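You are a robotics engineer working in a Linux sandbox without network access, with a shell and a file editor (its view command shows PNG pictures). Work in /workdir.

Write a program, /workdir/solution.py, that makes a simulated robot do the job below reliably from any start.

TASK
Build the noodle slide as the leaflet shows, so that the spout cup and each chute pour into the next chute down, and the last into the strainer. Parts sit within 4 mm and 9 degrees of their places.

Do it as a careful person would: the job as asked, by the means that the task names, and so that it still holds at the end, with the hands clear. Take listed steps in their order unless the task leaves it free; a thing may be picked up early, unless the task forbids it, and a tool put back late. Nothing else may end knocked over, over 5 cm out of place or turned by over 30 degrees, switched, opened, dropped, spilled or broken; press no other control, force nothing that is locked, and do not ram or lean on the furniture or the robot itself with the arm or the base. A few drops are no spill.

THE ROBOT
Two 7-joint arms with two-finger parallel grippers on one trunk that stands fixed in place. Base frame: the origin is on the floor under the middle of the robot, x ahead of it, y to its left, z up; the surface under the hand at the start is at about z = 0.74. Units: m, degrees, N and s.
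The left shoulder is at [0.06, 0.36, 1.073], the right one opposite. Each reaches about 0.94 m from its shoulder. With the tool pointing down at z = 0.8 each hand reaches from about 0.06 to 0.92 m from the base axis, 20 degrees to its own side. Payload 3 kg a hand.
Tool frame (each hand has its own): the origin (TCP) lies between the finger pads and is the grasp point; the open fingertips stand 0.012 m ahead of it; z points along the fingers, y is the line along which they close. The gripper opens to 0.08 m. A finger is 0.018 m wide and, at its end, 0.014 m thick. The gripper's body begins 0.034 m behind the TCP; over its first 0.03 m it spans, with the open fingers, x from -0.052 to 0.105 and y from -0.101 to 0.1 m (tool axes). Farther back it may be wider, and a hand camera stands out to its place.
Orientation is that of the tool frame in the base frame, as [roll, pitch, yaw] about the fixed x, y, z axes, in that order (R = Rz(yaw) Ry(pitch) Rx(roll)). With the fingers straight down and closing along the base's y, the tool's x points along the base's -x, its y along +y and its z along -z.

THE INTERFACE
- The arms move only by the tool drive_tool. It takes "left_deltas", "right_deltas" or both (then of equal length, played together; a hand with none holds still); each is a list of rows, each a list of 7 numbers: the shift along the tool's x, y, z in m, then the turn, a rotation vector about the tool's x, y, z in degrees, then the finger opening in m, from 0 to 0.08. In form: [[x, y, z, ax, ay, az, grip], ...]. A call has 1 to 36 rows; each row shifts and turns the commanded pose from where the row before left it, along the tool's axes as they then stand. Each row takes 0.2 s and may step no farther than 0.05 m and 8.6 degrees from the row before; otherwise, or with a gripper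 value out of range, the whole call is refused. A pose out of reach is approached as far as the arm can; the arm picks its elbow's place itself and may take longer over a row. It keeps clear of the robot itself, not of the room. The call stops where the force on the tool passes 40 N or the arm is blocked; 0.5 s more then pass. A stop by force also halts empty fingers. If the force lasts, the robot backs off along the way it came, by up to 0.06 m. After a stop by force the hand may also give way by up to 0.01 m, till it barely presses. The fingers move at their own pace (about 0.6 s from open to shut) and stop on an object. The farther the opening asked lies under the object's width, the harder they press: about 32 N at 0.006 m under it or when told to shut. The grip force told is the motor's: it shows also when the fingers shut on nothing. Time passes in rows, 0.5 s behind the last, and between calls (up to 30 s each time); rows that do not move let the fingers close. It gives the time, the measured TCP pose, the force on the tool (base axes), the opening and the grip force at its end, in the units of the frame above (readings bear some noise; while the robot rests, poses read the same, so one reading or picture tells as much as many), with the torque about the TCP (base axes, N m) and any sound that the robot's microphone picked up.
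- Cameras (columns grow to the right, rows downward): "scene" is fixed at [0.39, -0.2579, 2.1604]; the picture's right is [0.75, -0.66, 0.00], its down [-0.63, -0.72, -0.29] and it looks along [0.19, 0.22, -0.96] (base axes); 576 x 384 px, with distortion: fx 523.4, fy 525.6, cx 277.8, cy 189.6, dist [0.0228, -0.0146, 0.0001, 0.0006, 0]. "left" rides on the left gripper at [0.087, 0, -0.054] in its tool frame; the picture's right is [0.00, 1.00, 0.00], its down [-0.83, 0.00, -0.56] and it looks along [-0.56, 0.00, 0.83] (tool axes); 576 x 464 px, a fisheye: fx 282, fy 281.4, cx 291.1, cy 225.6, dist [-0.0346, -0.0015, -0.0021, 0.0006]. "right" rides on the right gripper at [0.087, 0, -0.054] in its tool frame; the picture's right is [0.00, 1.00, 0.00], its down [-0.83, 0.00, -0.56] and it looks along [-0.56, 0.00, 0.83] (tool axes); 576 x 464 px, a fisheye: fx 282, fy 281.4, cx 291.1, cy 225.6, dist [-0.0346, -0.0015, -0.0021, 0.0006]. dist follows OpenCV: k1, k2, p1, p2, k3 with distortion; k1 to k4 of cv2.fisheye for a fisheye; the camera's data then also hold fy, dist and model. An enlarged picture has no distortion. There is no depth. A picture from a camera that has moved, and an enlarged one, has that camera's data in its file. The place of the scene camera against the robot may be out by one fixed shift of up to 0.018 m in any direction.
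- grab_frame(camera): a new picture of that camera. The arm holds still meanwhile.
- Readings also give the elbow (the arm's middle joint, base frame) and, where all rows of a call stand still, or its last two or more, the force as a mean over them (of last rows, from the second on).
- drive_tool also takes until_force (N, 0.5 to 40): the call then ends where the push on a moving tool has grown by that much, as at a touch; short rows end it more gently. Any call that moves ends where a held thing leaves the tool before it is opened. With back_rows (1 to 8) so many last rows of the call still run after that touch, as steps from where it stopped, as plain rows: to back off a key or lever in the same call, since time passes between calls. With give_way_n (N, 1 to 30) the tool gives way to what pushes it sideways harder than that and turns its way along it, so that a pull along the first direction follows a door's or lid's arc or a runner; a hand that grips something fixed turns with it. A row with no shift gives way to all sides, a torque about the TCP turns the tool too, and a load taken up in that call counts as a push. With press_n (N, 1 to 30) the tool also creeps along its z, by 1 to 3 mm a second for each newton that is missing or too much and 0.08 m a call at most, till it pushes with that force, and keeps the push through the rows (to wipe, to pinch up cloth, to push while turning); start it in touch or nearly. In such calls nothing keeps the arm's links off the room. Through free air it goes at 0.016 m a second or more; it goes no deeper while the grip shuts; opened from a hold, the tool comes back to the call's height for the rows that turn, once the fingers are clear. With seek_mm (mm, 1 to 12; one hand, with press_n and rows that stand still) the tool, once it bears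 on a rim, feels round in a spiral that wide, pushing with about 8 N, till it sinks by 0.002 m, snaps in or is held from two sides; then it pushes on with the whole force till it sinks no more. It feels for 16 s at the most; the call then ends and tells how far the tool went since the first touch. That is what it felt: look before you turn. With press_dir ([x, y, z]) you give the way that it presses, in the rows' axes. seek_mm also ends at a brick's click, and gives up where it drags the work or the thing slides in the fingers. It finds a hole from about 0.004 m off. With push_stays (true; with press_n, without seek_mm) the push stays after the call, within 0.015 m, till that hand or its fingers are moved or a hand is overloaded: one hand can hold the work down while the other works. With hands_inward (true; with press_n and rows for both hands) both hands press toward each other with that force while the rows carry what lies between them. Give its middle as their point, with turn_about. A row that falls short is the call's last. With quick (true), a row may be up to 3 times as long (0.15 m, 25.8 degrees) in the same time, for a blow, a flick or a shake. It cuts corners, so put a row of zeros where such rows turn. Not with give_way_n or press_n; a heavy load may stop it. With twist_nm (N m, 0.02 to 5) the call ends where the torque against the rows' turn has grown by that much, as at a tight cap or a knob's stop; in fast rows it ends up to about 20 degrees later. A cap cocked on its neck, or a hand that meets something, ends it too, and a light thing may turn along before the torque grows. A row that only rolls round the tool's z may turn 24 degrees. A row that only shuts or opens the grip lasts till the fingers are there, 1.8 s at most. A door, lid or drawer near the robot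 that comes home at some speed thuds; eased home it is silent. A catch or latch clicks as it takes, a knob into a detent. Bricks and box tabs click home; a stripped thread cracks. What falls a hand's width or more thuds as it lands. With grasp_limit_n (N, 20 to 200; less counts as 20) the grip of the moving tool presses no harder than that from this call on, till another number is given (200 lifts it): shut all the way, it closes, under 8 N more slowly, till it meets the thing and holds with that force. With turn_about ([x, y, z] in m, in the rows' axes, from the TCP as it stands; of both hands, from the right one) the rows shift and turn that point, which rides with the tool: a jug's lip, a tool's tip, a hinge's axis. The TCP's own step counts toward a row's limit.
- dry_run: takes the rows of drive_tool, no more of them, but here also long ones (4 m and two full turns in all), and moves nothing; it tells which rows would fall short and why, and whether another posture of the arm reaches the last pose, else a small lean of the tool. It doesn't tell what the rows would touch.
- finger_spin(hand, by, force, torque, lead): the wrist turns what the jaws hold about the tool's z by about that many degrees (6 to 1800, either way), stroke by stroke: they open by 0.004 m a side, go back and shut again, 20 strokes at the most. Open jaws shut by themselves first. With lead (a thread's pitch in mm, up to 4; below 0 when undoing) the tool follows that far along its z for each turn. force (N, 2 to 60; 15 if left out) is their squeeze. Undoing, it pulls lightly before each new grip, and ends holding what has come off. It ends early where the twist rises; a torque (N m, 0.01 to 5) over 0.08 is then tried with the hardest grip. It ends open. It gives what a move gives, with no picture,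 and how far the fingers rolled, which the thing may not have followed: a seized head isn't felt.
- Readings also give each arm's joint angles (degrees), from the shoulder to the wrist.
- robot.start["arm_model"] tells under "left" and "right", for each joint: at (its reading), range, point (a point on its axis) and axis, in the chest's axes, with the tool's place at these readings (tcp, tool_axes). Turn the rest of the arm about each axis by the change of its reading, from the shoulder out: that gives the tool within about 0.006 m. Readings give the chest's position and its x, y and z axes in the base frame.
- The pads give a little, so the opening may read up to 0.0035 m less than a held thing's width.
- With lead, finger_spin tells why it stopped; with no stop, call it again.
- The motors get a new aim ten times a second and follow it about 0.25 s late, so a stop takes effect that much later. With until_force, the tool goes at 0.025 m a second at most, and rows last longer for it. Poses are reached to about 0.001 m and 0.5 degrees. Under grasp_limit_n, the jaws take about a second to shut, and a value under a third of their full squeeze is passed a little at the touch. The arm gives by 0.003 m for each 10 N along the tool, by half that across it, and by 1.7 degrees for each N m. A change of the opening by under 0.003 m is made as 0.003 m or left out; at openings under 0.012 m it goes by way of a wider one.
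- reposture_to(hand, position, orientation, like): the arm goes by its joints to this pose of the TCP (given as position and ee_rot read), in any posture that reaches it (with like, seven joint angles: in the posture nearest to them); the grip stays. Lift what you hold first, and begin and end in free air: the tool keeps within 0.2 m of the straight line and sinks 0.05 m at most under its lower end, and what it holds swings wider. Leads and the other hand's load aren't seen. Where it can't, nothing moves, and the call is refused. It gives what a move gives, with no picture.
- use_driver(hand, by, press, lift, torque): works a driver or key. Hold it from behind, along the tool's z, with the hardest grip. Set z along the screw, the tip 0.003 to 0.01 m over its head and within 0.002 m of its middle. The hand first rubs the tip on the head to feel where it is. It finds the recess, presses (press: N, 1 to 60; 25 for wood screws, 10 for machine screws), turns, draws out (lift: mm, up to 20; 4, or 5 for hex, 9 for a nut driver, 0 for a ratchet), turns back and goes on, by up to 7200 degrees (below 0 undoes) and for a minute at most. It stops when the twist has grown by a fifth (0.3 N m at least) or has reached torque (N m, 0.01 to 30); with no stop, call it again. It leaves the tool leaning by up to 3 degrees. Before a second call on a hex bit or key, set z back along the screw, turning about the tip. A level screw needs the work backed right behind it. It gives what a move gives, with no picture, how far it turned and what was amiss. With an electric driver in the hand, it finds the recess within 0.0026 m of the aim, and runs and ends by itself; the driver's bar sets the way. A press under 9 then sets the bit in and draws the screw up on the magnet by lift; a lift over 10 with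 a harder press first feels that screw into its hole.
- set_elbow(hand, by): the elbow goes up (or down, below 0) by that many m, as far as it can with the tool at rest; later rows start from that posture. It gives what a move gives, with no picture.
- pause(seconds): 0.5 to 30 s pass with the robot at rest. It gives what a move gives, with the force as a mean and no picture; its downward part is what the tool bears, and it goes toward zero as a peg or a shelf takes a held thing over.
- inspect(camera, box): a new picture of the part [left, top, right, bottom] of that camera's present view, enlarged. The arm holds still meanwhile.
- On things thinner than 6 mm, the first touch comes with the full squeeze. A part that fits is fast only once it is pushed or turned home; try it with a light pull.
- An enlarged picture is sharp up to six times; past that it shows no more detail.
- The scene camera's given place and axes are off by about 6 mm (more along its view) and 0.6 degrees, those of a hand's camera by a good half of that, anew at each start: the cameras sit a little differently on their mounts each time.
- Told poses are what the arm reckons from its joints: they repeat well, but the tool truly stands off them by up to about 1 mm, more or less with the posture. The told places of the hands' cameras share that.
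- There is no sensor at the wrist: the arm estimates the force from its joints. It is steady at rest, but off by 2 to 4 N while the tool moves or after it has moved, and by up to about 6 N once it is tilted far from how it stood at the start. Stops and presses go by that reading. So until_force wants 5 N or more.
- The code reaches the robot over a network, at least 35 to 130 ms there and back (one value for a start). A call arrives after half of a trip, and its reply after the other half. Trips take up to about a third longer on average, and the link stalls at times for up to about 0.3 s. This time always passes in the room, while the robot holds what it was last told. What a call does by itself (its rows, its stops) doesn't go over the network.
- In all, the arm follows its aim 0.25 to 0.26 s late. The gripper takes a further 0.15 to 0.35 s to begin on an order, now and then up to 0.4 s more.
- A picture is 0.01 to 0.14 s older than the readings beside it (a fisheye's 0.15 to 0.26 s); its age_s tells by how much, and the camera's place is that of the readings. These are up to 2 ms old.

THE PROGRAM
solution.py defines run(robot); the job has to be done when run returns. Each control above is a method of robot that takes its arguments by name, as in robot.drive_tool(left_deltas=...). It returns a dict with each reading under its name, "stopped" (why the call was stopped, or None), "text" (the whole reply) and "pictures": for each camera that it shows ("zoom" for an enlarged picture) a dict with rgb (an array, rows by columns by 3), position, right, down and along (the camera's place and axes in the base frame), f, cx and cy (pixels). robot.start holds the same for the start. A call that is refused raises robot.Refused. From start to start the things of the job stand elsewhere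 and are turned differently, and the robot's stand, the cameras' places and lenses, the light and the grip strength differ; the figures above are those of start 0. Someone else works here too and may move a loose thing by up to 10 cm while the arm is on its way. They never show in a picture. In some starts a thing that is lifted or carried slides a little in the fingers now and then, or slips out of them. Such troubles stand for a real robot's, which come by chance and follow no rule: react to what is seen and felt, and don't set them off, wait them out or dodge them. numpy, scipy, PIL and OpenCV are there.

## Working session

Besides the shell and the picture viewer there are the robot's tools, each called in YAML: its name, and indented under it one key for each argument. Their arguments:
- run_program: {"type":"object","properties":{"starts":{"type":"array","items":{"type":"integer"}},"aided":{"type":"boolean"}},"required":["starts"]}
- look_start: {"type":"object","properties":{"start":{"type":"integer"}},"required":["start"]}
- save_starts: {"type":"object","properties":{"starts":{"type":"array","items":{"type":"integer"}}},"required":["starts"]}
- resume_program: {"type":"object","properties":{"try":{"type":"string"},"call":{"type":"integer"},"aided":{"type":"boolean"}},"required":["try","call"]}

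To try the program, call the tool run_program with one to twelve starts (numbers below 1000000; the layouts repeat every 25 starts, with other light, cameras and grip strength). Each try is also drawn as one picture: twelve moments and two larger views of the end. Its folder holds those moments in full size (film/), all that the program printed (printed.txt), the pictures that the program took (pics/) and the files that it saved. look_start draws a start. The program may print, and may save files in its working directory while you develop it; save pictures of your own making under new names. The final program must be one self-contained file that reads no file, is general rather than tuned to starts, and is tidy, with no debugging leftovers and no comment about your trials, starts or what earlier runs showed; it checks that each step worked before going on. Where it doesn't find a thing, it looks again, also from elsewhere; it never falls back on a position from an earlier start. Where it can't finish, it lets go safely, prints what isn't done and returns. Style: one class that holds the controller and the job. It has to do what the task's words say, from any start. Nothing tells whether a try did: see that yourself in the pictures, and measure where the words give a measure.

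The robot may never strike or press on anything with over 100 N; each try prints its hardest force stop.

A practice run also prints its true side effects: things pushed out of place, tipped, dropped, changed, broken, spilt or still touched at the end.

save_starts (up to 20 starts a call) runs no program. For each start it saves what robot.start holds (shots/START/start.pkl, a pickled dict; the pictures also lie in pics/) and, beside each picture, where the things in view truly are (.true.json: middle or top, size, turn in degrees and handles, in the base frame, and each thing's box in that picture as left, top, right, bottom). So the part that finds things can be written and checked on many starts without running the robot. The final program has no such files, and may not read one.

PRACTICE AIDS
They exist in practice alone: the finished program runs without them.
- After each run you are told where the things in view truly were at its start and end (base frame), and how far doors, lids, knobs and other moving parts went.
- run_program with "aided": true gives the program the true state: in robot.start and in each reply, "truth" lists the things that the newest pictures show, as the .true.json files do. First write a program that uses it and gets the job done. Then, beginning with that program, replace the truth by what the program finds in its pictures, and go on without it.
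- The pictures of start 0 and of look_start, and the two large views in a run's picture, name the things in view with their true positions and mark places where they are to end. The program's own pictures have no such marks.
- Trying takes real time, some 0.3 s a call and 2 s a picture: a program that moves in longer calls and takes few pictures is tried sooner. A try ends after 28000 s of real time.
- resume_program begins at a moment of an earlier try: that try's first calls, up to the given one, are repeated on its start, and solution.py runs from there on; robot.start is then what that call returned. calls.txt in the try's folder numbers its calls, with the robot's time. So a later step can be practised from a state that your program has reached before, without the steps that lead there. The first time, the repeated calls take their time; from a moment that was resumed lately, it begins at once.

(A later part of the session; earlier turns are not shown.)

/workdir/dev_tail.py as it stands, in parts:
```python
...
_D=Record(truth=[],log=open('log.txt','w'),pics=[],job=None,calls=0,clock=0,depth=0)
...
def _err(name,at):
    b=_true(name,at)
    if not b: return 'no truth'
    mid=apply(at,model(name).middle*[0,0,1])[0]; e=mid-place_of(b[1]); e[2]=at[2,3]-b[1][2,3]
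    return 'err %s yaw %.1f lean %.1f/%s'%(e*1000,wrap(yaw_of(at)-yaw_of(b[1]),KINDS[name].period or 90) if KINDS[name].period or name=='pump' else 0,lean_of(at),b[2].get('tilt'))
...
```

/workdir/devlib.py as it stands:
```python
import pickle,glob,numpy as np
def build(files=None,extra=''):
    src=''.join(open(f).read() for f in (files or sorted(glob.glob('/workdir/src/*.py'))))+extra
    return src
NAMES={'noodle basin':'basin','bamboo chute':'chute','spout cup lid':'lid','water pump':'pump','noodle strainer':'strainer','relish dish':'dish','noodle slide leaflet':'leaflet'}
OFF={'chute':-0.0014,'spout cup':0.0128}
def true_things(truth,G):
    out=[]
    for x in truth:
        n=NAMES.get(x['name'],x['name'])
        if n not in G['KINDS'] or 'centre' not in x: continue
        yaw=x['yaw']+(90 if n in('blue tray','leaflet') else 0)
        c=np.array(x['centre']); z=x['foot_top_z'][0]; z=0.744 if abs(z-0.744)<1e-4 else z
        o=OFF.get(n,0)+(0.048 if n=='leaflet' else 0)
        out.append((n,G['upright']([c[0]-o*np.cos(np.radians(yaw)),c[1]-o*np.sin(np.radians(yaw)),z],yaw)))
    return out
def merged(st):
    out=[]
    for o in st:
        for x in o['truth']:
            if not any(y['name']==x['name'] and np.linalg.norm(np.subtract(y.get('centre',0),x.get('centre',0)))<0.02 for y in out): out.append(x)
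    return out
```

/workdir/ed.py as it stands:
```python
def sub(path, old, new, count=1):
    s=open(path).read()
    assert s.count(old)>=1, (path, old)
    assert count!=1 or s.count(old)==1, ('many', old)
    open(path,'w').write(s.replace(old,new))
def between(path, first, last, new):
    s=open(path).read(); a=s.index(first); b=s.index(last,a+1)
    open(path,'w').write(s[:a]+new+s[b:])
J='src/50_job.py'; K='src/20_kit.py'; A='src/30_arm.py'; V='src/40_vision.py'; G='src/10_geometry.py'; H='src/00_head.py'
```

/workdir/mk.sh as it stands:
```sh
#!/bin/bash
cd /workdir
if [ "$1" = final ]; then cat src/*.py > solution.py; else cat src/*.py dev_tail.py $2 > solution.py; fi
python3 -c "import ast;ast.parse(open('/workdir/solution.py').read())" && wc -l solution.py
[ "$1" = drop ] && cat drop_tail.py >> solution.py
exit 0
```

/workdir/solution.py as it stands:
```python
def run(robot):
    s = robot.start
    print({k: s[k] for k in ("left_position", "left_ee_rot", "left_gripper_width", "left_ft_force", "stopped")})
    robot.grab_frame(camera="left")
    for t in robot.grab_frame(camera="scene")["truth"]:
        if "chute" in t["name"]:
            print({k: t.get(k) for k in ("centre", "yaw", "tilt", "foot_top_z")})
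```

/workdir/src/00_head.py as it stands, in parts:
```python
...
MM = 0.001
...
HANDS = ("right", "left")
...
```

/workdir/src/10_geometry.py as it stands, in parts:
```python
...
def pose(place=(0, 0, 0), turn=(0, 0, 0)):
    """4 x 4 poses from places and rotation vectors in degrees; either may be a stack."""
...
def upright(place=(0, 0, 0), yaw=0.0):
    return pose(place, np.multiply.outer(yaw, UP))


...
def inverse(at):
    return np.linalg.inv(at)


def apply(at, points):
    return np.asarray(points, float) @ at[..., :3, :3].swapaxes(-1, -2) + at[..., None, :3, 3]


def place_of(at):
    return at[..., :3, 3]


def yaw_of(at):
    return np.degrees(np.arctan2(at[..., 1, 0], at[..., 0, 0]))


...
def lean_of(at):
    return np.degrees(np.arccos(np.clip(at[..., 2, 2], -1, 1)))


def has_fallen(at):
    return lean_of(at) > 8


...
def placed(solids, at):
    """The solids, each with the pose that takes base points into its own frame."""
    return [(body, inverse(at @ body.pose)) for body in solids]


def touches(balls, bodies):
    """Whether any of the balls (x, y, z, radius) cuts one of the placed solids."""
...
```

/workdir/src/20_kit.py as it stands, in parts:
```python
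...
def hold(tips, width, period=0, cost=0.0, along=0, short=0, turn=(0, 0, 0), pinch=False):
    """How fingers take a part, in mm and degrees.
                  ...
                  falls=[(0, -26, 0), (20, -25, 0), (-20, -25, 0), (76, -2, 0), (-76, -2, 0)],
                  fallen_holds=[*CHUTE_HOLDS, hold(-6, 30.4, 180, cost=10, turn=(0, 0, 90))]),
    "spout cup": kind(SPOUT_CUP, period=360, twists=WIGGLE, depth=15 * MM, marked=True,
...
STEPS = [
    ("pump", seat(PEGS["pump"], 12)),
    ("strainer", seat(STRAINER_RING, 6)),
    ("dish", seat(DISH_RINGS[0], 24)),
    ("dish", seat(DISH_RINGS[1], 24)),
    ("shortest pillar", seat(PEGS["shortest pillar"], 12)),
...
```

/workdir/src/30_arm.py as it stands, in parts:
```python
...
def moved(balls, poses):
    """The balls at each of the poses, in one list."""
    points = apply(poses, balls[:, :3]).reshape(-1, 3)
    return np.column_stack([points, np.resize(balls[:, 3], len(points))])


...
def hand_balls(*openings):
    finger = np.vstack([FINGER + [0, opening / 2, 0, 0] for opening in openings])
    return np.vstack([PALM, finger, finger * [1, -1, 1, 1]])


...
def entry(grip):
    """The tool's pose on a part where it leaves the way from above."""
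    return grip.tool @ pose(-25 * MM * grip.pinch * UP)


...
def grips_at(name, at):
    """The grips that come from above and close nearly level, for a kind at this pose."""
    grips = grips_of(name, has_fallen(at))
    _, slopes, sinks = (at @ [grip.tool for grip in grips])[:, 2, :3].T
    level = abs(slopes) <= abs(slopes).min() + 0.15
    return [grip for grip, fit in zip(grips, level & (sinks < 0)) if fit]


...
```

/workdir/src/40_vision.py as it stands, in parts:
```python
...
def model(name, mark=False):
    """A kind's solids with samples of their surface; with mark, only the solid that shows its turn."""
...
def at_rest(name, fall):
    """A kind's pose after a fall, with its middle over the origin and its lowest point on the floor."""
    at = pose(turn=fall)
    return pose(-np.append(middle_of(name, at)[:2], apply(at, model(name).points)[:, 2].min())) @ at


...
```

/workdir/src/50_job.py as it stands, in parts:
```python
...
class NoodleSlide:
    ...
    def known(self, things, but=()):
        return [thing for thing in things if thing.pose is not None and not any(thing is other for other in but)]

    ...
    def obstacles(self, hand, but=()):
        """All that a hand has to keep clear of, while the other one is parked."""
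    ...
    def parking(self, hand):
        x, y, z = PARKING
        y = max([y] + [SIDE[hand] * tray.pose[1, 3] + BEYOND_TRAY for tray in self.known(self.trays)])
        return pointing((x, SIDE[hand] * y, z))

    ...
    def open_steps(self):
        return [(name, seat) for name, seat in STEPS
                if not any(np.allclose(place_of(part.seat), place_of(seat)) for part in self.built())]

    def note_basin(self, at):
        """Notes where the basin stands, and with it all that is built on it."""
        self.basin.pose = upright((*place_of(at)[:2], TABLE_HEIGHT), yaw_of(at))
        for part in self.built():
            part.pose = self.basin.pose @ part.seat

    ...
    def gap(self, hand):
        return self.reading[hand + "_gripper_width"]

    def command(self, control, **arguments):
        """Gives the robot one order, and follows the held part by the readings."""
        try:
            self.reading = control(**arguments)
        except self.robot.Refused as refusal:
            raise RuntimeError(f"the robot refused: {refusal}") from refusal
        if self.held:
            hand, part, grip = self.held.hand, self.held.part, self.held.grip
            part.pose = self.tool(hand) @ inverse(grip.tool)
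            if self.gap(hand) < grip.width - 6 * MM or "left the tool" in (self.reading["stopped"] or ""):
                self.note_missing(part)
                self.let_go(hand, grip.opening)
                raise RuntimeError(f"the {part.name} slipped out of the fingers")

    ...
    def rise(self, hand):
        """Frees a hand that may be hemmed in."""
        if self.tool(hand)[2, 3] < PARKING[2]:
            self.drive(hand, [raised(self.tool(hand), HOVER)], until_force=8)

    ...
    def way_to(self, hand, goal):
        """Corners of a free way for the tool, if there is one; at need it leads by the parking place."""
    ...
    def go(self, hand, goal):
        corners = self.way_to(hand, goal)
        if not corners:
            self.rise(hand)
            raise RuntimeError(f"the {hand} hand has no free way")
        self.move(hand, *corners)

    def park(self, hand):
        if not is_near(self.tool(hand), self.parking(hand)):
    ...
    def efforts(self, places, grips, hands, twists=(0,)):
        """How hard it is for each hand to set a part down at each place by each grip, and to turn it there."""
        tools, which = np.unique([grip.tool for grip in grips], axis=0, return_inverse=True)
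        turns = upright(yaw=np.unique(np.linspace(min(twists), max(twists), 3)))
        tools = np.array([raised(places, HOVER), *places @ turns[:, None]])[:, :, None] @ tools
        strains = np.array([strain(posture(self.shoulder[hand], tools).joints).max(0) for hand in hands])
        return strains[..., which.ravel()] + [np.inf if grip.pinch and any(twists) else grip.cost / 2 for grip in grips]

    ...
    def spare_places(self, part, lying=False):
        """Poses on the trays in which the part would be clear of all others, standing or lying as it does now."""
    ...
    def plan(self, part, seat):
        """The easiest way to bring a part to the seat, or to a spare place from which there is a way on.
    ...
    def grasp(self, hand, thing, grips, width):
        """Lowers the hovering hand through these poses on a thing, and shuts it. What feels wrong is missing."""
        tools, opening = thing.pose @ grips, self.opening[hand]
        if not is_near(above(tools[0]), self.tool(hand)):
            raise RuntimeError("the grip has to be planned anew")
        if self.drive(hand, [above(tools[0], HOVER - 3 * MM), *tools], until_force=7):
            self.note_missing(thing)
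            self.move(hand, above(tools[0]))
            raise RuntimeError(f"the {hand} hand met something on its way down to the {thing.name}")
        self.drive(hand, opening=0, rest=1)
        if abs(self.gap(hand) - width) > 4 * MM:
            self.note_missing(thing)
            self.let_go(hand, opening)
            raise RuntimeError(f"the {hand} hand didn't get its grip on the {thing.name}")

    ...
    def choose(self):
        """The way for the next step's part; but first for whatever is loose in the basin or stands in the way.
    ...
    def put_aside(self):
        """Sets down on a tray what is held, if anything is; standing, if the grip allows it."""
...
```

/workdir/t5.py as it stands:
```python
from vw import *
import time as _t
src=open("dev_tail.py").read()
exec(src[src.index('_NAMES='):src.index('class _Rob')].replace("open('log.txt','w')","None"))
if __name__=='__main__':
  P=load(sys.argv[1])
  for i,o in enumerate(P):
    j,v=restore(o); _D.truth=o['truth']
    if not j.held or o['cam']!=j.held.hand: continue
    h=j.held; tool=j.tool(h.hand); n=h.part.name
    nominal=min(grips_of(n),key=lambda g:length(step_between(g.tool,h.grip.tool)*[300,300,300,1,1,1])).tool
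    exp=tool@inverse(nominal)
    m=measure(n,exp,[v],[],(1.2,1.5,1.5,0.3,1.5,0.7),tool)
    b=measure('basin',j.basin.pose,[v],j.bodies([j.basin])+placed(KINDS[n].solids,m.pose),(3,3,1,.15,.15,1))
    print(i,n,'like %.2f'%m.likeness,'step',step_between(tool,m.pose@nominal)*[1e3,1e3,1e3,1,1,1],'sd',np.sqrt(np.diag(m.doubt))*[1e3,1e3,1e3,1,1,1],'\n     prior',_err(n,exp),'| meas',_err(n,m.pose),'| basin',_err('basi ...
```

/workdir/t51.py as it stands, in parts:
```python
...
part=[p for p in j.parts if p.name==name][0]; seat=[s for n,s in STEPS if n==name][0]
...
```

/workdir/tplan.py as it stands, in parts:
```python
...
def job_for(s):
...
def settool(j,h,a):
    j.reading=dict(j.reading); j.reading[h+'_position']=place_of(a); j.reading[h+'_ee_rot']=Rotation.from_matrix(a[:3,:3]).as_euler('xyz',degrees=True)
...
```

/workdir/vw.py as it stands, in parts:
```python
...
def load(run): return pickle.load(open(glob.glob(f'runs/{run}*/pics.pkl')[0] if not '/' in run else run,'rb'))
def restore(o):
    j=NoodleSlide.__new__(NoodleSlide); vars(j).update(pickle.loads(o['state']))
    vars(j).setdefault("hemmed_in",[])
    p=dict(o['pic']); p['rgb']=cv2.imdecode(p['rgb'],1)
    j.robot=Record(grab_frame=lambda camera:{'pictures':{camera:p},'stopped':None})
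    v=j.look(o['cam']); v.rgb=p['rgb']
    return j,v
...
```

```bash
cd /workdir; cat > e18.py <<'E'
from ed import *
sub(J,'''    def command(self, control, **arguments):
''','''    def is_empty(self, hand, width):
        """Whether the fingers have shut too far to have a thing of this width between them."""
        return self.gap(hand) < max(width - 6 * MM, width / 3)

    def command(self, control, **arguments):
''')
sub(J,'''if self.gap(hand) < grip.width - 6 * MM or "left the tool"''','''if self.is_empty(hand, grip.width) or "left the tool"''')
sub(J,'''        if abs(self.gap(hand) - width) > 4 * MM:
''','''        if self.is_empty(hand, width) or abs(self.gap(hand) - width) > 4 * MM:
''')
sub(J,'''        corners = self.way_to(hand, goal)
        if not corners:
            self.rise(hand)
            raise RuntimeError(f"the {hand} hand has no free way")
''','''        corners = self.way_to(hand, goal)
        if not corners:
            self.rise(hand)
            if self.held and self.held.hand == hand:
                self.put_aside()
            raise RuntimeError(f"the {hand} hand has no free way")
''')
E
python3 e18.py; ./mk.sh; cat > t61.py <<'E'
from tplan import *
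for moved_ in (0,1):
    j=job_for(1); j.note_basin(upright((0.622,0.059,0.74),-91))
    for h in HANDS: settool(j,h,j.parking(h))
    ch=sorted([p for p in j.parts if p.name=='chute'],key=lambda p:p.pose[1,3])
    for name,s in STEPS[:7]:
        p=ch[0] if name=='chute' else next(p for p in j.parts if p.name==name and p.seat is None); p.seat=s
    j.note_basin(j.basin.pose)
    ch[1].pose=upright((0.649,0.434,0.744),5)@at_rest('chute',(-78,-2,0))
    if moved_: ch[2].pose=upright((0.639,0.505,0.744),-6)
    j.setbacks=2
    for _ in range(14):
        if not j.open_steps(): print('done'); break
        t0=time.time()
        try: w=j.choose()
        except RuntimeError as e: print(e); break
        fin=getattr(w,'final','clear')
        print(moved_,w.part.name,w.hand,place_of(w.part.pose),'lean %.0f'%lean_of(w.part.pose),'->',place_of(w.end),'lean %.0f w %.0f effort %.1f %.0fs'%(lean_of(w.end),1000*w.grip.width,w.effort,time.time()-t0),fin); w.part.pose=w.end; w.part.shifts+=1
        if fin is True: w.part.seat=inverse(j.basin.pose)@w.end; j.setbacks=0
E
python3 t61.py; cat drop_tail.py
```

```text
1900 solution.py
0 chute left [0.66 0.47 0.74] lean 0 -> [0.71 0.33 0.74] lean 0 w 3 effort 15.1 4s False
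0 chute left [0.71 0.33 0.74] lean 0 -> [ 0.63 -0.03  0.84] lean 0 w 46 effort 0.2 0s True
0 tall pillar left [0.64 0.54 0.74] lean 0 -> [0.69 0.05 0.75] lean 0 w 12 effort 0.0 0s True
0 tallest pillar left [0.58 0.55 0.74] lean 0 -> [ 0.62 -0.15  0.74] lean 0 w 12 effort 0.0 3s clear
0 chute left [0.65 0.41 0.76] lean 78 -> [0.68 0.46 0.74] lean 0 w 3 effort 16.0 1s False
0 chute left [0.68 0.46 0.74] lean 0 -> [0.69 0.05 0.89] lean 0 w 46 effort 0.0 0s True
0 tallest pillar left [ 0.62 -0.15  0.74] lean 0 -> [0.69 0.16 0.75] lean 0 w 12 effort 0.0 1s True
0 spout cup right [ 0.87 -0.24  0.74] lean 0 -> [0.69 0.16 0.92] lean 0 w 54 effort 3.8 0s True
0 lid right [ 0.71 -0.26  0.74] lean 0 -> [0.69 0.16 0.98] lean 0 w 15 effort 0.3 0s True
done
1 tall pillar left [0.64 0.54 0.74] lean 0 -> [ 0.59 -0.19  0.74] lean 0 w 12 effort 0.5 43s clear
1 tallest pillar left [0.58 0.55 0.74] lean 0 -> [ 0.6  -0.24  0.74] lean 0 w 12 effort 0.8 46s clear
1 chute left [0.64 0.51 0.74] lean 0 -> [ 0.63 -0.03  0.84] lean 0 w 46 effort 1.2 2s True
1 tall pillar right [ 0.59 -0.19  0.74] lean 0 -> [0.69 0.05 0.75] lean 0 w 12 effort 0.0 0s True
1 chute left [0.65 0.41 0.76] lean 78 -> [0.64 0.51 0.74] lean 0 w 3 effort 16.0 1s False
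1 chute left [0.64 0.51 0.74] lean 0 -> [0.69 0.05 0.89] lean 0 w 46 effort 0.0 0s True
1 tallest pillar right [ 0.6  -0.24  0.74] lean 0 -> [0.69 0.16 0.75] lean 0 w 12 effort 0.3 0s True
1 spout cup right [ 0.87 -0.24  0.74] lean 0 -> [0.69 0.16 0.92] lean 0 w 54 effort 3.8 0s True
1 lid right [ 0.71 -0.26  0.74] lean 0 -> [0.69 0.16 0.98] lean 0 w 15 effort 0.3 0s True
done
_fetch0=NoodleSlide.fetch
def _fetch1(self,way):
    _fetch0(self,way)
    k=int(abs(self.robot.start['left_position'][0])*1e4)
    if not hasattr(_D,'drops'): _D.drops=[1,2,3][k%3]; _D.n=0
    n=self.held.part.name; h=self.held.hand
    if n=='chute' and self.setbacks==0:
        _D.n+=1
        if _D.n!=_D.drops: return
        tool=self.tool(h); a=50
        goals=[raised(tool@pose(turn=(s*a,0,0)),0.04) for s in ((1,-1) if k%2 else (-1,1))]
        goals=[g for g in goals if is_free(self.shoulder[h],glide(self.shoulder[h],tool,g),laden(n,self.held.grip),3*MM,self.obstacles(h))]
        if not goals: _L('##NO DROP',n); _D.drops+=1; return
        goal=goals[0]
        self.drive(h,[goal],rest=2)
        w=0.08; _L('##DROP',n,a)
        self.robot.r.drive_tool(**{h+'_deltas':[[0,0,0,0,0,0,w],[0,0,0,0,0,0,w],[0,0,0,0,0,0,w],[0,0,-0.045,0,0,0,w],[0,0,-0.01,0,0,0,w],[0,0,0,0,0,0,w],[0,0,0,0,0,0,w],[0,0,0,0,0,0,0.0]]})
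        self.drive(h,rest=1)
NoodleSlide.fetch=_fetch1
```

```bash
cd /workdir; ./mk.sh drop; tail -n 3 solution.py
```

```text
1900 solution.py
        self.robot.r.drive_tool(**{h+'_deltas':[[0,0,0,0,0,0,w],[0,0,0,0,0,0,w],[0,0,0,0,0,0,w],[0,0,-0.045,0,0,0,w],[0,0,-0.01,0,0,0,w],[0,0,0,0,0,0,w],[0,0,0,0,0,0,w],[0,0,0,0,0,0,0.0]]})
        self.drive(h,rest=1)
NoodleSlide.fetch=_fetch1
```

run_program:
  starts: [451,454,457,464]
  aided: true

```text
start 451: the program ran to its end; ended at 522 s after 240 calls; force stops 0; side effects: none; picture: runs/058_start451/film.png
truly, at the start (base frame, m): noodle basin middle [0.758, 0.06, 0.756], turned -91.0 degrees; shortest pillar middle [0.747, 0.532, 0.769], turned -5.0 degrees; short pillar middle [0.691, 0.537, 0.793], turned -5.0 degrees; tall pillar middle [0.636, 0.542, 0.818], turned -5.0 degrees; tallest pillar middle [0.58, 0.547, 0.836], turned -5.0 degrees; bamboo chute middle [0.641, 0.32, 0.77], turned -5.0 degrees; bamboo chute middle [0.648, 0.395, 0.77], turned -5.0 degrees; bamboo chute middle [0.655, 0.471, 0.77], turned -5.0 degrees; spout cup middle [0.88, -0.243, 0.771], turned -5.0 degrees; spout cup lid middle [0.708, -0.258, 0.756], turned 152.0 degrees; water pump middle [0.793, -0.251, 0.771], turned 160.0 degrees; noodle strainer middle [0.694, -0.151, 0.764], turned -126.0 degrees; relish dish middle [0.59, -0.14, 0.757], turned -159.0 degrees; relish dish middle [0.62, -0.262, 0.757], turned -34.0 degrees; cream tray middle [0.653, 0.425, 0.747], turned -5.0 degrees; blue tray middle [0.695, -0.22, 0.747], turned -90.0 degrees
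truly, at the end (base frame, m): noodle basin middle [0.623, 0.059, 0.756], turned -91.0 degrees; shortest pillar middle [0.548, 0.023, 0.777], turned -91.0 degrees; short pillar middle [0.63, -0.03, 0.801], turned -92.0 degrees; tall pillar middle [0.689, 0.054, 0.826], turned -91.0 degrees; tallest pillar middle [0.69, 0.164, 0.844], turned -1.0 degrees; bamboo chute middle [0.548, 0.021, 0.813], turned 89.0 degrees; bamboo chute middle [0.631, -0.03, 0.862], turned 179.0 degrees; bamboo chute middle [0.689, 0.056, 0.911], turned -91.0 degrees; spout cup middle [0.69, 0.151, 0.953], turned -92.0 degrees; spout cup lid middle [0.691, 0.164, 0.989], turned -73.0 degrees; water pump middle [0.628, 0.169, 0.779], turned 180.0 degrees; noodle strainer middle [0.559, 0.119, 0.766], turned -139.0 degrees; relish dish middle [0.635, 0.097, 0.777], turned -37.0 degrees; relish dish middle [0.619, 0.034, 0.777], turned 101.0 degrees; blue tray middle [0.695, -0.22, 0.747], turned -90.0 degrees; cream tray middle [0.653, 0.425, 0.747], turned -5.0 degrees
Trouble: the chute slipped out of the fingers.
Trouble: the grip has to be planned anew.
Trouble: the way down has to be planned anew.
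The noodle slide is built.
VERDICT ok

start 454: the program ran to its end; ended at 568 s after 239 calls; force stops 0; side effects: none; picture: runs/058_start454/film.png
truly, at the start (base frame, m): noodle basin middle [0.741, -0.074, 0.756], turned -87.0 degrees; shortest pillar middle [0.739, 0.365, 0.769], turned 0.0 degrees; short pillar middle [0.683, 0.365, 0.793], turned 0.0 degrees; tall pillar middle [0.627, 0.365, 0.818], turned 0.0 degrees; tallest pillar middle [0.571, 0.365, 0.836], turned 0.0 degrees; bamboo chute middle [0.653, 0.144, 0.77], turned 0.0 degrees; bamboo chute middle [0.653, 0.22, 0.77], turned 0.0 degrees; bamboo chute middle [0.653, 0.296, 0.77], turned 0.0 degrees; spout cup middle [0.799, -0.323, 0.775], turned 168.0 degrees; spout cup lid middle [0.661, -0.446, 0.756], turned -95.0 degrees; water pump middle [0.769, -0.454, 0.771], turned 103.0 degrees; noodle strainer middle [0.673, -0.288, 0.764], turned 113.0 degrees; relish dish middle [0.595, -0.325, 0.757], turned -180.0 degrees; relish dish middle [0.595, -0.415, 0.757], turned 180.0 degrees; blue tray middle [0.695, -0.37, 0.747], turned -90.0 degrees; cream tray middle [0.655, 0.25, 0.747], turned 0.0 degrees
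truly, at the end (base frame, m): noodle basin middle [0.644, -0.069, 0.756], turned -88.0 degrees; shortest pillar middle [0.571, -0.11, 0.777], turned -87.0 degrees; short pillar middle [0.656, -0.158, 0.801], turned -178.0 degrees; tall pillar middle [0.71, -0.071, 0.826], turned -178.0 degrees; tallest pillar middle [0.622, -0.306, 0.836], turned -118.0 degrees; bamboo chute middle [0.571, -0.111, 0.813], turned 93.0 degrees; bamboo chute middle [0.631, 0.226, 0.764], turned -17.0 degrees; bamboo chute middle [0.658, -0.159, 0.862], turned -177.0 degrees; spout cup middle [0.799, -0.323, 0.775], turned 167.0 degrees; spout cup lid middle [0.661, -0.446, 0.756], turned -96.0 degrees; water pump middle [0.643, 0.041, 0.78], turned -179.0 degrees; noodle strainer middle [0.577, -0.013, 0.766], turned 81.0 degrees; relish dish middle [0.654, -0.03, 0.777], turned 73.0 degrees; relish dish middle [0.641, -0.095, 0.777], turned -161.0 degrees; blue tray middle [0.695, -0.37, 0.747], turned -90.0 degrees; cream tray middle [0.655, 0.25, 0.747], turned 0.0 degrees
Trouble: the basin isn't where it was.
Trouble: the chute didn't sink into its place.
Trouble: the way down has to be planned anew.
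Trouble: the chute slipped out of the fingers.
Trouble: the tall pillar slipped out of the fingers.
Trouble: there is no way to bring the chute to its seat.
Not done: chute, tallest pillar, spout cup, lid
VERDICT ['chute 114mm -89/0', 'tallest pillar 354mm -2/0', 'spout cup 419mm -105/0']

start 457: the program ran to its end; ended at 440 s after 188 calls; force stops 0; side effects: none; picture: runs/058_start457/film.png
truly, at the start (base frame, m): noodle basin middle [0.753, 0.069, 0.756], turned -87.0 degrees; shortest pillar middle [0.739, 0.515, 0.769], turned 0.0 degrees; short pillar middle [0.683, 0.515, 0.793], turned 0.0 degrees; tall pillar middle [0.627, 0.515, 0.818], turned 0.0 degrees; tallest pillar middle [0.571, 0.515, 0.836], turned 0.0 degrees; bamboo chute middle [0.653, 0.294, 0.77], turned 0.0 degrees; bamboo chute middle [0.653, 0.37, 0.77], turned 0.0 degrees; bamboo chute middle [0.653, 0.446, 0.77], turned 0.0 degrees; spout cup middle [0.886, -0.209, 0.771], turned 69.0 degrees; spout cup lid middle [0.69, -0.275, 0.756], turned 180.0 degrees; water pump middle [0.761, -0.189, 0.771], turned -180.0 degrees; noodle strainer middle [0.682, -0.195, 0.764], turned -106.0 degrees; relish dish middle [0.573, -0.177, 0.757], turned -24.0 degrees; relish dish middle [0.593, -0.244, 0.757], turned -93.0 degrees; blue tray middle [0.695, -0.22, 0.747], turned -90.0 degrees
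truly, at the end (base frame, m): noodle basin middle [0.644, 0.058, 0.756], turned -87.0 degrees; short pillar middle [0.657, -0.031, 0.801], turned -87.0 degrees; tall pillar middle [0.71, 0.057, 0.826], turned -87.0 degrees; tallest pillar middle [0.6, -0.17, 0.836], turned -10.0 degrees; bamboo chute middle [0.571, 0.014, 0.813], turned 93.0 degrees; bamboo chute middle [0.632, 0.345, 0.764], turned -39.0 degrees; bamboo chute middle [0.659, -0.031, 0.862], turned -177.0 degrees; spout cup middle [0.886, -0.209, 0.771], turned 69.0 degrees; spout cup lid middle [0.69, -0.275, 0.756], turned 180.0 degrees; water pump middle [0.642, 0.168, 0.78], turned -178.0 degrees; noodle strainer middle [0.577, 0.113, 0.766], turned 161.0 degrees; relish dish middle [0.655, 0.097, 0.777], turned -86.0 degrees; relish dish middle [0.641, 0.033, 0.777], turned -137.0 degrees; blue tray middle [0.695, -0.22, 0.747], turned -90.0 degrees; cream tray middle [0.655, 0.4, 0.747], turned 0.0 degrees; yellow t-shirt middle [0.885, -0.458, 0.772], its own corners (two of the hem, then the upper outer ends) [[0.879, -0.379, 0.741], [0.888, -0.452, 0.741], [0.786, -0.507, 0.741], [0.961, -0.404, 0.741]], the middle of its top edge [0.861, -0.542, 0.745], 20% lying open
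Trouble: the basin isn't where it was.
Trouble: the grip has to be planned anew.
Trouble: the chute slipped out of the fingers.
Trouble: there is no way to bring the chute to its seat.
Not done: chute, tallest pillar, spout cup, lid
VERDICT ['chute 113mm -90/0', 'tallest pillar 352mm -13/0', 'spout cup 463mm 156/0']

start 464: the program ran to its end; ended at 1986 s after 669 calls; force stops 0; side effects: slide tall on the floor; picture: runs/058_start464/film.png
truly, at the start (base frame, m): noodle basin middle [0.835, -0.036, 0.756], turned -94.0 degrees; shortest pillar middle [0.785, 0.423, 0.769], turned -2.0 degrees; short pillar middle [0.729, 0.425, 0.793], turned -2.0 degrees; tall pillar middle [0.673, 0.427, 0.818], turned -2.0 degrees; tallest pillar middle [0.617, 0.429, 0.836], turned -2.0 degrees; bamboo chute middle [0.691, 0.205, 0.77], turned -2.0 degrees; bamboo chute middle [0.694, 0.281, 0.77], turned -2.0 degrees; bamboo chute middle [0.697, 0.357, 0.77], turned -2.0 degrees; spout cup middle [0.845, -0.273, 0.775], turned -90.0 degrees; spout cup lid middle [0.716, -0.396, 0.756], turned -74.0 degrees; water pump middle [0.832, -0.373, 0.771], turned 172.0 degrees; noodle strainer middle [0.72, -0.284, 0.764], turned -92.0 degrees; relish dish middle [0.645, -0.275, 0.757], turned 180.0 degrees; relish dish middle [0.645, -0.365, 0.757], turned 180.0 degrees; cream tray middle [0.697, 0.311, 0.747], turned -2.0 degrees; blue tray middle [0.745, -0.32, 0.747], turned -90.0 degrees
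truly, at the end (base frame, m): noodle basin middle [0.686, -0.016, 0.756], turned -94.0 degrees; shortest pillar middle [0.608, -0.048, 0.777], turned -94.0 degrees; short pillar middle [0.686, -0.106, 0.801], turned 175.0 degrees; tall pillar middle [0.751, -0.026, 0.826], turned 175.0 degrees; tallest pillar middle [0.212, 0.437, 0.013], turned 73.0 degrees; bamboo chute middle [0.608, -0.05, 0.813], turned 86.0 degrees; bamboo chute middle [0.688, -0.106, 0.862], turned 175.0 degrees; bamboo chute middle [0.689, 0.387, 0.77], turned 16.0 degrees; spout cup middle [0.845, -0.273, 0.775], turned -90.0 degrees; spout cup lid middle [0.716, -0.396, 0.756], turned -74.0 degrees; water pump middle [0.698, 0.094, 0.78], turned 175.0 degrees; noodle strainer middle [0.626, 0.047, 0.766], turned -170.0 degrees; relish dish middle [0.701, 0.021, 0.777], turned -174.0 degrees; relish dish middle [0.679, -0.041, 0.777], turned 177.0 degrees; cream tray middle [0.697, 0.311, 0.747], turned -2.0 degrees; blue tray middle [0.745, -0.32, 0.747], turned -90.0 degrees
Trouble: the grip has to be planned anew.
Trouble: the chute slipped out of the fingers.
Trouble: the tallest pillar isn't where it was.
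Trouble: the tallest pillar isn't to be seen.
Not done: chute, tallest pillar, spout cup, lid
VERDICT ['chute 114mm -91/0', 'tallest pillar 998mm -13/90', 'spout cup 397mm 4/0']
```

```bash
cd /workdir; cat t51.py; cat > t62.py <<'E'
from t5 import *
import vw; from t5 import _D,_true,_err
for run in ('058_start454','058_start457'):
    P=load(run); o=P[-1]; j=restore(o)[0]; _D.truth=o['truth']
    if j.held: j.held.part.pose=upright((0.61,-0.25,0.744)); j.held=None
    for p in j.parts:
        if p.pose is None: p.pose=p.last_seen
    p=[p for p in j.parts if p.name=='chute' and p.seat is None][0]
    print(run,place_of(p.pose),'yaw %.0f lean %.0f'%(yaw_of(p.pose),lean_of(p.pose)),'up',p.pose[:3,2],_err('chute',p.pose))
    gs=grips_at('chute',p.pose); e=j.efforts(p.pose[None],gs,HANDS)[:,0]
    st=j.spare_places(p); e2=j.efforts(st,gs,HANDS).min(1)
    for g,a,b in zip(gs,e.T,e2.T):
        if g.opening-g.width<0.01: continue
        t=p.pose@g.tool
        obs=j.obstacles('left',[p])
        free=not touches(moved(hand_balls(g.opening,g.width)+[0,0,0,MM],np.array([t,p.pose@entry(g)])),obs)
        fs=sum(not touches(moved(hand_balls(g.opening,g.width)+[0,0,0,MM],s@g.tool),obs) for s in st[::10])
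        print('  w%.0f'%(g.width*1e3),'z',t[:3,2],'x',t[:3,0],'here',a,'standing',b,free,fs)
E
python3 t62.py | cut -c1-170
```

```text
from t5 import *
import vw
P=load('046_start319'); j,v=restore(P[45]); name=sys.argv[1]
# a fallen part at several places and in several directions; other loose parts as in this state
part=[p for p in j.parts if p.name==name][0]; seat=[s for n,s in STEPS if n==name][0]
for p in j.parts:
    if p.seat is not None and (p is part or np.allclose(p.seat[:2,3],seat[:2,3]) and p.seat[2,3]>seat[2,3] or name in('pump','strainer','dish') and p.name not in('pump','strainer','dish')): p.pose=None; p.seat=None
if name!='spout cup': [p for p in j.parts if p.name=='spout cup'][0].pose=None
j.setbacks=1
for spot in ((0.885,-0.295),(0.72,-0.31),(0.62,-0.3),(0.8,0.3)):
    out=[]; t0=time.time()
    for yaw in range(0,360,45):
        z=j.floor_under(np.array([[*spot,0]]))[0]
        part.pose=upright((*spot,z),yaw)@at_rest(name,KINDS[name].falls[-1]); part.shifts=0
        w=j.plan(part,seat); out.append('-' if not w else 'L' if has_fallen(w.end) else 'S')
    print(name,spot,''.join(out),'%.1fs'%((time.time()-t0)/8),flush=True)
058_start454 [0.64 0.25 0.76] yaw -16 lean 77 up [-0.28 -0.93  0.23] err [-0.07  0.13 23.31] yaw 0.6 lean 76.7/79
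  w3 z [ 0.08  0.52 -0.85] x [-0.13 -0.84 -0.52] here [7.82  inf] standing [5.5 5.5] False 11
  w3 z [ 0.11  0.72 -0.69] x [-0.1  -0.68 -0.73] here [6.81  inf] standing [5.22 5.22] False 12
  w3 z [ 0.13  0.87 -0.48] x [-0.07 -0.47 -0.88] here [6.46  inf] standing [5.06 5.06] False 14
  w3 z [ 0.14  0.96 -0.23] x [-0.04 -0.23 -0.97] here [inf inf] standing [5. 5.] False 15
  w3 z [ 0.14  0.96 -0.23] x [0.04 0.23 0.97] here [inf  5.] standing [5. 5.] False 14
  w3 z [ 0.13  0.87 -0.48] x [0.07 0.47 0.88] here [6.59 5.18] standing [5.18 5.18] False 13
  w3 z [ 0.11  0.72 -0.69] x [0.1  0.68 0.73] here [7.31 5.72] standing [5.72 5.72] False 12
  w3 z [ 0.08  0.52 -0.85] x [0.13 0.84 0.52] here [9.74 6.62] standing [6.62 6.62] False 9
  w30 z [-0.11 -0.46 -0.88] x [-0.26 -0.84  0.47] here [ inf 7.72] standing [7.76 7.76] False 0
  w30 z [-0.04 -0.23 -0.97] x [-0.28 -0.93  0.23] here [inf  7.] standing [7. 7.] False 0
  w30 z [-0.04 -0.23 -0.97] x [ 0.28  0.93 -0.23] here [  inf 11.48] standing [11.48 11.5 ] False 0
  w30 z [-0.11 -0.46 -0.88] x [ 0.26  0.84 -0.47] here [  inf 13.82] standing [13.86 13.86] False 0
058_start457 [0.65 0.36 0.76] yaw -39 lean 77 up [-0.62 -0.75  0.23] err [ 1.12 -0.58 24.58] yaw -0.3 lean 77.0/79
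  w3 z [ 0.28  0.45 -0.85] x [-0.44 -0.73 -0.53] here [inf inf] standing [5.5 5.5] False 12
  w3 z [ 0.38  0.62 -0.68] x [-0.35 -0.59 -0.73] here [inf inf] standing [5.22 5.22] False 13
  w3 z [ 0.46  0.75 -0.47] x [-0.24 -0.41 -0.88] here [inf inf] standing [5.06 5.06] False 11
  w3 z [ 0.51  0.83 -0.23] x [-0.11 -0.2  -0.97] here [ inf 6.79] standing [5. 5.] False 12
  w3 z [ 0.51  0.83 -0.23] x [0.11 0.2  0.97] here [ inf 5.65] standing [5. 5.] False 11
  w3 z [ 0.46  0.75 -0.47] x [0.24 0.41 0.88] here [ inf 5.83] standing [5.18 5.18] False 11
  w3 z [ 0.38  0.62 -0.68] x [0.35 0.59 0.73] here [ inf 6.27] standing [5.72 5.72] False 12
  w3 z [ 0.28  0.45 -0.85] x [0.44 0.73 0.53] here [ inf 7.13] standing [6.62 6.62] False 10
  w30 z [-0.27 -0.38 -0.88] x [-0.57 -0.67  0.47] here [ inf 7.72] standing [7.94 7.78] False 0
  w30 z [-0.11 -0.2  -0.97] x [-0.62 -0.75  0.23] here [inf  7.] standing [7.01 7.  ] False 0
  w30 z [-0.11 -0.2  -0.97] x [ 0.62  0.75 -0.23] here [  inf 11.48] standing [11.56 11.48] False 0
  w30 z [-0.27 -0.38 -0.88] x [ 0.57  0.67 -0.47] here [  inf 13.83] standing [14.03 13.88] False 0
```

```bash
cd /workdir; cat > t62.py <<'E'
from t5 import *
import vw; from t5 import _D,_true,_err
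for run in ('058_start454','058_start457'):
    P=load(run); o=P[-1]; j=restore(o)[0]; _D.truth=o['truth']
    if j.held: j.held.part.pose=upright((0.61,-0.25,0.744)); j.held=None
    for p in j.parts:
        if p.pose is None: p.pose=p.last_seen
    p=[p for p in j.parts if p.name=='chute' and p.seat is None][0]
    print(run,'lowest point over tray floor mm',1e3*(apply(p.pose,model('chute').points)[:,2].min()-0.744))
    for g in grips_at('chute',p.pose):
        if g.opening-g.width<0.01: continue
        t=p.pose@g.tool; hit=[]
        for nm,tt in (('at',t),('entry',p.pose@entry(g))):
          for op in (g.opening,g.width):
            b=moved(hand_balls(op)+[0,0,0,MM],tt)
            hit+=[f'{nm}{op*1e3:.0f}:{x.name}' for x in j.known(j.things,[p]) if touches(b,placed(KINDS[x.name].solids,x.pose))]
        b=moved(hand_balls(g.opening),t)
        print('  w%.0f'%(g.width*1e3),'z',t[:3,2],'low finger %.1f palm %.1f'%tuple(1e3*((x[:,2]-x[:,3]).min()-0.744) for x in (b[len(PALM):],b[:len(PALM)])),hit)
E
python3 t62.py | cut -c1-170
```

```text
058_start454 lowest point over tray floor mm -1.122801955561914
  w3 z [ 0.08  0.52 -0.85] low finger 7.5 palm 13.3 ['at21:cream tray', 'at3:cream tray']
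  w3 z [ 0.11  0.72 -0.69] low finger 8.0 palm -15.1 ['at21:cream tray', 'at3:cream tray', 'entry21:basin', 'entry21:cream tray', 'entry3:basin', 'entry3:cream tray']
  w3 z [ 0.13  0.87 -0.48] low finger 8.6 palm -43.0 ['at21:cream tray', 'at3:cream tray', 'entry21:cream tray', 'entry3:cream tray']
  w3 z [ 0.14  0.96 -0.23] low finger 9.7 palm -69.8 ['at21:basin', 'at21:cream tray', 'at21:chute', 'at21:strainer', 'at3:basin', 'at3:cream tray', 'at3:chute', 'at3:str
  w3 z [ 0.14  0.96 -0.23] low finger 9.7 palm -19.8 ['at21:basin', 'at21:cream tray', 'at21:chute', 'at21:strainer', 'at3:basin', 'at3:cream tray', 'at3:chute', 'at3:str
  w3 z [ 0.13  0.87 -0.48] low finger 8.5 palm -2.9 ['at21:cream tray', 'at3:cream tray', 'entry21:cream tray', 'entry3:cream tray']
  w3 z [ 0.11  0.72 -0.69] low finger 8.0 palm 15.4 ['at21:cream tray', 'at3:cream tray']
  w3 z [ 0.08  0.52 -0.85] low finger 7.5 palm 33.1 ['at21:cream tray', 'at3:cream tray']
  w30 z [-0.11 -0.46 -0.88] low finger -3.7 palm 26.2 ['at48:cream tray', 'at30:cream tray', 'entry48:cream tray', 'entry30:cream tray']
  w30 z [-0.04 -0.23 -0.97] low finger -2.3 palm 37.8 ['at48:cream tray', 'at30:cream tray', 'entry48:cream tray', 'entry30:cream tray']
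  w30 z [-0.04 -0.23 -0.97] low finger -2.3 palm 37.6 ['at48:cream tray', 'at30:cream tray', 'entry48:cream tray', 'entry30:cream tray']
  w30 z [-0.11 -0.46 -0.88] low finger -3.8 palm 9.2 ['at48:cream tray', 'at30:cream tray', 'entry48:cream tray', 'entry30:cream tray']
058_start457 lowest point over tray floor mm 0.13786138268567782
  w3 z [ 0.28  0.45 -0.85] low finger 7.8 palm 13.3 ['at21:cream tray', 'at3:cream tray']
  w3 z [ 0.38  0.62 -0.68] low finger 8.3 palm -15.1 ['at21:cream tray']
  w3 z [ 0.46  0.75 -0.47] low finger 8.9 palm -43.0 ['at21:cream tray']
  w3 z [ 0.51  0.83 -0.23] low finger 10.0 palm -69.7 ['at21:cream tray', 'at3:cream tray', 'entry21:basin', 'entry3:basin']
  w3 z [ 0.51  0.83 -0.23] low finger 10.0 palm -19.6 ['at21:cream tray', 'at3:cream tray', 'entry21:basin', 'entry3:basin']
  w3 z [ 0.46  0.75 -0.47] low finger 8.9 palm -2.8 ['at21:cream tray', 'at3:cream tray']
  w3 z [ 0.38  0.62 -0.68] low finger 8.3 palm 15.4 ['at21:cream tray', 'at3:cream tray']
  w3 z [ 0.28  0.45 -0.85] low finger 7.8 palm 33.2 ['at21:cream tray', 'at3:cream tray']
  w30 z [-0.27 -0.38 -0.88] low finger -2.8 palm 27.7 ['at48:cream tray', 'at30:cream tray', 'entry48:cream tray', 'entry30:cream tray']
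  w30 z [-0.11 -0.2  -0.97] low finger -1.3 palm 38.3 ['at48:cream tray', 'at30:cream tray', 'entry48:cream tray', 'entry30:cream tray']
  w30 z [-0.11 -0.2  -0.97] low finger -1.4 palm 38.1 ['at48:cream tray', 'at30:cream tray', 'entry48:cream tray', 'entry30:cream tray']
  w30 z [-0.27 -0.38 -0.88] low finger -2.8 palm 10.9 ['at48:cream tray', 'at30:cream tray', 'entry48:cream tray', 'entry30:cream tray']
```

```bash
cd /workdir; python3 - <<'E'
from ed import *
sub(K,"hold(-6, 30.4, 180, cost=10, turn=(0, 0, 90))","hold(-6, 30.4, 180, cost=10, short=6, turn=(0, 0, 90))")
E
./mk.sh; cat > t63.py <<'E'
from t5 import *
run=sys.argv[1]
P=load(run); j=restore(P[-1])[0]
if j.held: j.held.part.pose=upright((0.61,-0.25,0.744)); j.held=None
for p in j.parts:
    if p.pose is None: p.pose=p.last_seen
p=[p for p in j.parts if p.name=='chute' and p.seat is None][0]; seat=j.open_steps()[0][1]; j.setbacks=1
def tell():
    w=j.plan(p,seat); return '-' if not w else ('L' if has_fallen(w.end) else 'S')+{3:'p',30:'f',46:'n'}[round(w.grip.width*1e3)]
t0=time.time(); print(run,'as it lay',tell(),'%.0fs'%(time.time()-t0),flush=True)
c=place_of(j.trays[1].pose)
for dx,dy in ((0,-0.06),(0.02,0.05)):
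    out=[]; t0=time.time()
    for yaw in range(0,360,30):
        p.pose=upright((c[0]+dx,c[1]+dy,0.744),yaw)@at_rest('chute',(78,-2,0)); out.append(tell())
    print(dx,dy,' '.join(out),'%.0fs each'%((time.time()-t0)/12),flush=True)
E
(timeout 560 python3 t63.py 058_start454 > r1.txt 2>&1 & timeout 560 python3 t63.py 058_start457 > r2.txt 2>&1; wait); cat r1.txt r2.txt
```

```text
1900 solution.py
058_start454 as it lay Lf 4s
0 -0.06 Sp Lf - Lf Sp Sp Sp Sp Lf Sp Sp Sp 4s each
0.02 0.05 Sp Sp Sp Sp Sp Lf Sp Sp Lf Lf Sp Sp 2s each
058_start457 as it lay Lf 4s
0 -0.06 Sp Sp - - Sp Sp Sp Sp Sp Lf Sp Sp 1s each
0.02 0.05 Sp Sp Sp Sp Sp Lf Lf Sp Lf Lf Lf Sp 3s each
```

```bash
cd /workdir; ./mk.sh drop
```

```text
1900 solution.py
```

run_program:
  starts: [454,457,466]
  aided: true

```text
start 454: the program ran to its end; ended at 541 s after 245 calls; force stops 0; side effects: none; picture: runs/059_start454/film.png
truly, at the start (base frame, m): noodle basin middle [0.741, -0.074, 0.756], turned -87.0 degrees; shortest pillar middle [0.739, 0.365, 0.769], turned 0.0 degrees; short pillar middle [0.683, 0.365, 0.793], turned 0.0 degrees; tall pillar middle [0.627, 0.365, 0.818], turned 0.0 degrees; tallest pillar middle [0.571, 0.365, 0.836], turned 0.0 degrees; bamboo chute middle [0.653, 0.144, 0.77], turned 0.0 degrees; bamboo chute middle [0.653, 0.22, 0.77], turned 0.0 degrees; bamboo chute middle [0.653, 0.296, 0.77], turned 0.0 degrees; spout cup middle [0.799, -0.323, 0.775], turned 168.0 degrees; spout cup lid middle [0.661, -0.446, 0.756], turned -95.0 degrees; water pump middle [0.769, -0.454, 0.771], turned 103.0 degrees; noodle strainer middle [0.673, -0.288, 0.764], turned 113.0 degrees; relish dish middle [0.595, -0.325, 0.757], turned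 -180.0 degrees; relish dish middle [0.595, -0.415, 0.757], turned 180.0 degrees; blue tray middle [0.695, -0.37, 0.747], turned -90.0 degrees; cream tray middle [0.655, 0.25, 0.747], turned 0.0 degrees
truly, at the end (base frame, m): noodle basin middle [0.645, -0.075, 0.756], turned -87.0 degrees; shortest pillar middle [0.573, -0.116, 0.777], turned -87.0 degrees; short pillar middle [0.658, -0.165, 0.801], turned -177.0 degrees; tall pillar middle [0.711, -0.077, 0.826], turned -176.0 degrees; tallest pillar middle [0.706, 0.033, 0.844], turned -87.0 degrees; bamboo chute middle [0.573, -0.118, 0.813], turned 93.0 degrees; bamboo chute middle [0.659, -0.165, 0.862], turned -176.0 degrees; bamboo chute middle [0.711, -0.075, 0.911], turned -87.0 degrees; spout cup middle [0.706, 0.021, 0.953], turned -88.0 degrees; spout cup lid middle [0.706, 0.033, 0.989], turned 140.0 degrees; water pump middle [0.643, 0.035, 0.779], turned 93.0 degrees; noodle strainer middle [0.578, -0.02, 0.766], turned 33.0 degrees; relish dish middle [0.655, -0.036, 0.777], turned 175.0 degrees; relish dish middle [0.643, -0.101, 0.777], turned 178.0 degrees; cream tray middle [0.655, 0.25, 0.747], turned 0.0 degrees; blue tray middle [0.695, -0.37, 0.747], turned -90.0 degrees
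Trouble: the grip has to be planned anew.
Trouble: the chute slipped out of the fingers.
The noodle slide is built.
VERDICT ok

start 457: the program ran to its end; ended at 530 s after 243 calls; force stops 0; side effects: none; picture: runs/059_start457/film.png
truly, at the start (base frame, m): noodle basin middle [0.753, 0.069, 0.756], turned -87.0 degrees; shortest pillar middle [0.739, 0.515, 0.769], turned 0.0 degrees; short pillar middle [0.683, 0.515, 0.793], turned 0.0 degrees; tall pillar middle [0.627, 0.515, 0.818], turned 0.0 degrees; tallest pillar middle [0.571, 0.515, 0.836], turned 0.0 degrees; bamboo chute middle [0.653, 0.294, 0.77], turned 0.0 degrees; bamboo chute middle [0.653, 0.37, 0.77], turned 0.0 degrees; bamboo chute middle [0.653, 0.446, 0.77], turned 0.0 degrees; spout cup middle [0.886, -0.209, 0.771], turned 69.0 degrees; spout cup lid middle [0.69, -0.275, 0.756], turned 180.0 degrees; water pump middle [0.761, -0.189, 0.771], turned -180.0 degrees; noodle strainer middle [0.682, -0.195, 0.764], turned -106.0 degrees; relish dish middle [0.573, -0.177, 0.757], turned -24.0 degrees; relish dish middle [0.593, -0.244, 0.757], turned -93.0 degrees; blue tray middle [0.695, -0.22, 0.747], turned -90.0 degrees
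truly, at the end (base frame, m): noodle basin middle [0.642, 0.068, 0.756], turned -88.0 degrees; short pillar middle [0.654, -0.022, 0.801], turned -87.0 degrees; tall pillar middle [0.708, 0.065, 0.826], turned -88.0 degrees; tallest pillar middle [0.703, 0.176, 0.844], turned -88.0 degrees; bamboo chute middle [0.569, 0.025, 0.813], turned 93.0 degrees; bamboo chute middle [0.656, -0.022, 0.862], turned -177.0 degrees; bamboo chute middle [0.709, 0.067, 0.911], turned -88.0 degrees; spout cup middle [0.704, 0.163, 0.953], turned -87.0 degrees; spout cup lid middle [0.704, 0.175, 0.989], turned -67.0 degrees; water pump middle [0.641, 0.178, 0.779], turned 180.0 degrees; noodle strainer middle [0.576, 0.122, 0.766], turned -84.0 degrees; relish dish middle [0.652, 0.106, 0.777], turned -84.0 degrees; relish dish middle [0.639, 0.042, 0.777], turned -154.0 degrees; blue tray middle [0.695, -0.22, 0.747], turned -90.0 degrees; cream tray middle [0.655, 0.4, 0.747], turned 0.0 degrees; yellow t-shirt middle [0.885, -0.458, 0.772], its own corners (two of the hem, then the upper outer ends) [[0.879, -0.379, 0.741], [0.888, -0.452, 0.741], [0.786, -0.507, 0.741], [0.961, -0.404, 0.741]], the middle of its top edge [0.861, -0.542, 0.745], 20% lying open
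Trouble: the chute slipped out of the fingers.
The noodle slide is built.
VERDICT ok

start 466: the program ran to its end; ended at 518 s after 240 calls; force stops 0; side effects: none; picture: runs/059_start466/film.png
truly, at the start (base frame, m): noodle basin middle [0.757, 0.0, 0.756], turned -84.0 degrees; shortest pillar middle [0.726, 0.454, 0.769], turned 1.0 degrees; short pillar middle [0.67, 0.452, 0.793], turned 1.0 degrees; tall pillar middle [0.614, 0.451, 0.818], turned 1.0 degrees; tallest pillar middle [0.558, 0.449, 0.836], turned 1.0 degrees; bamboo chute middle [0.646, 0.231, 0.77], turned 1.0 degrees; bamboo chute middle [0.644, 0.307, 0.77], turned 1.0 degrees; bamboo chute middle [0.642, 0.383, 0.77], turned 1.0 degrees; spout cup middle [0.869, -0.271, 0.771], turned -55.0 degrees; spout cup lid middle [0.585, -0.399, 0.756], turned 97.0 degrees; water pump middle [0.769, -0.38, 0.771], turned 114.0 degrees; noodle strainer middle [0.701, -0.243, 0.764], turned 59.0 degrees; relish dish middle [0.607, -0.243, 0.757], turned 20.0 degrees; relish dish middle [0.575, -0.311, 0.757], turned -93.0 degrees; cream tray middle [0.644, 0.337, 0.747], turned 1.0 degrees; blue tray middle [0.695, -0.32, 0.747], turned -90.0 degrees
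truly, at the end (base frame, m): noodle basin middle [0.637, -0.001, 0.756], turned -84.0 degrees; shortest pillar middle [0.567, -0.046, 0.777], turned -84.0 degrees; short pillar middle [0.654, -0.09, 0.801], turned -174.0 degrees; tall pillar middle [0.703, 0.001, 0.826], turned -85.0 degrees; tallest pillar middle [0.692, 0.11, 0.844], turned 5.0 degrees; bamboo chute middle [0.567, -0.047, 0.813], turned 96.0 degrees; bamboo chute middle [0.655, -0.09, 0.862], turned -175.0 degrees; bamboo chute middle [0.703, 0.003, 0.911], turned -84.0 degrees; spout cup middle [0.693, 0.098, 0.953], turned -85.0 degrees; spout cup lid middle [0.691, 0.111, 0.989], turned -73.0 degrees; water pump middle [0.63, 0.109, 0.779], turned 95.0 degrees; noodle strainer middle [0.567, 0.05, 0.766], turned 8.0 degrees; relish dish middle [0.645, 0.039, 0.777], turned -20.0 degrees; relish dish middle [0.635, -0.027, 0.777], turned -105.0 degrees; cream tray middle [0.644, 0.337, 0.747], turned 1.0 degrees; blue tray middle [0.695, -0.32, 0.747], turned -90.0 degrees
Trouble: the chute slipped out of the fingers.
The noodle slide is built.
VERDICT ok
```

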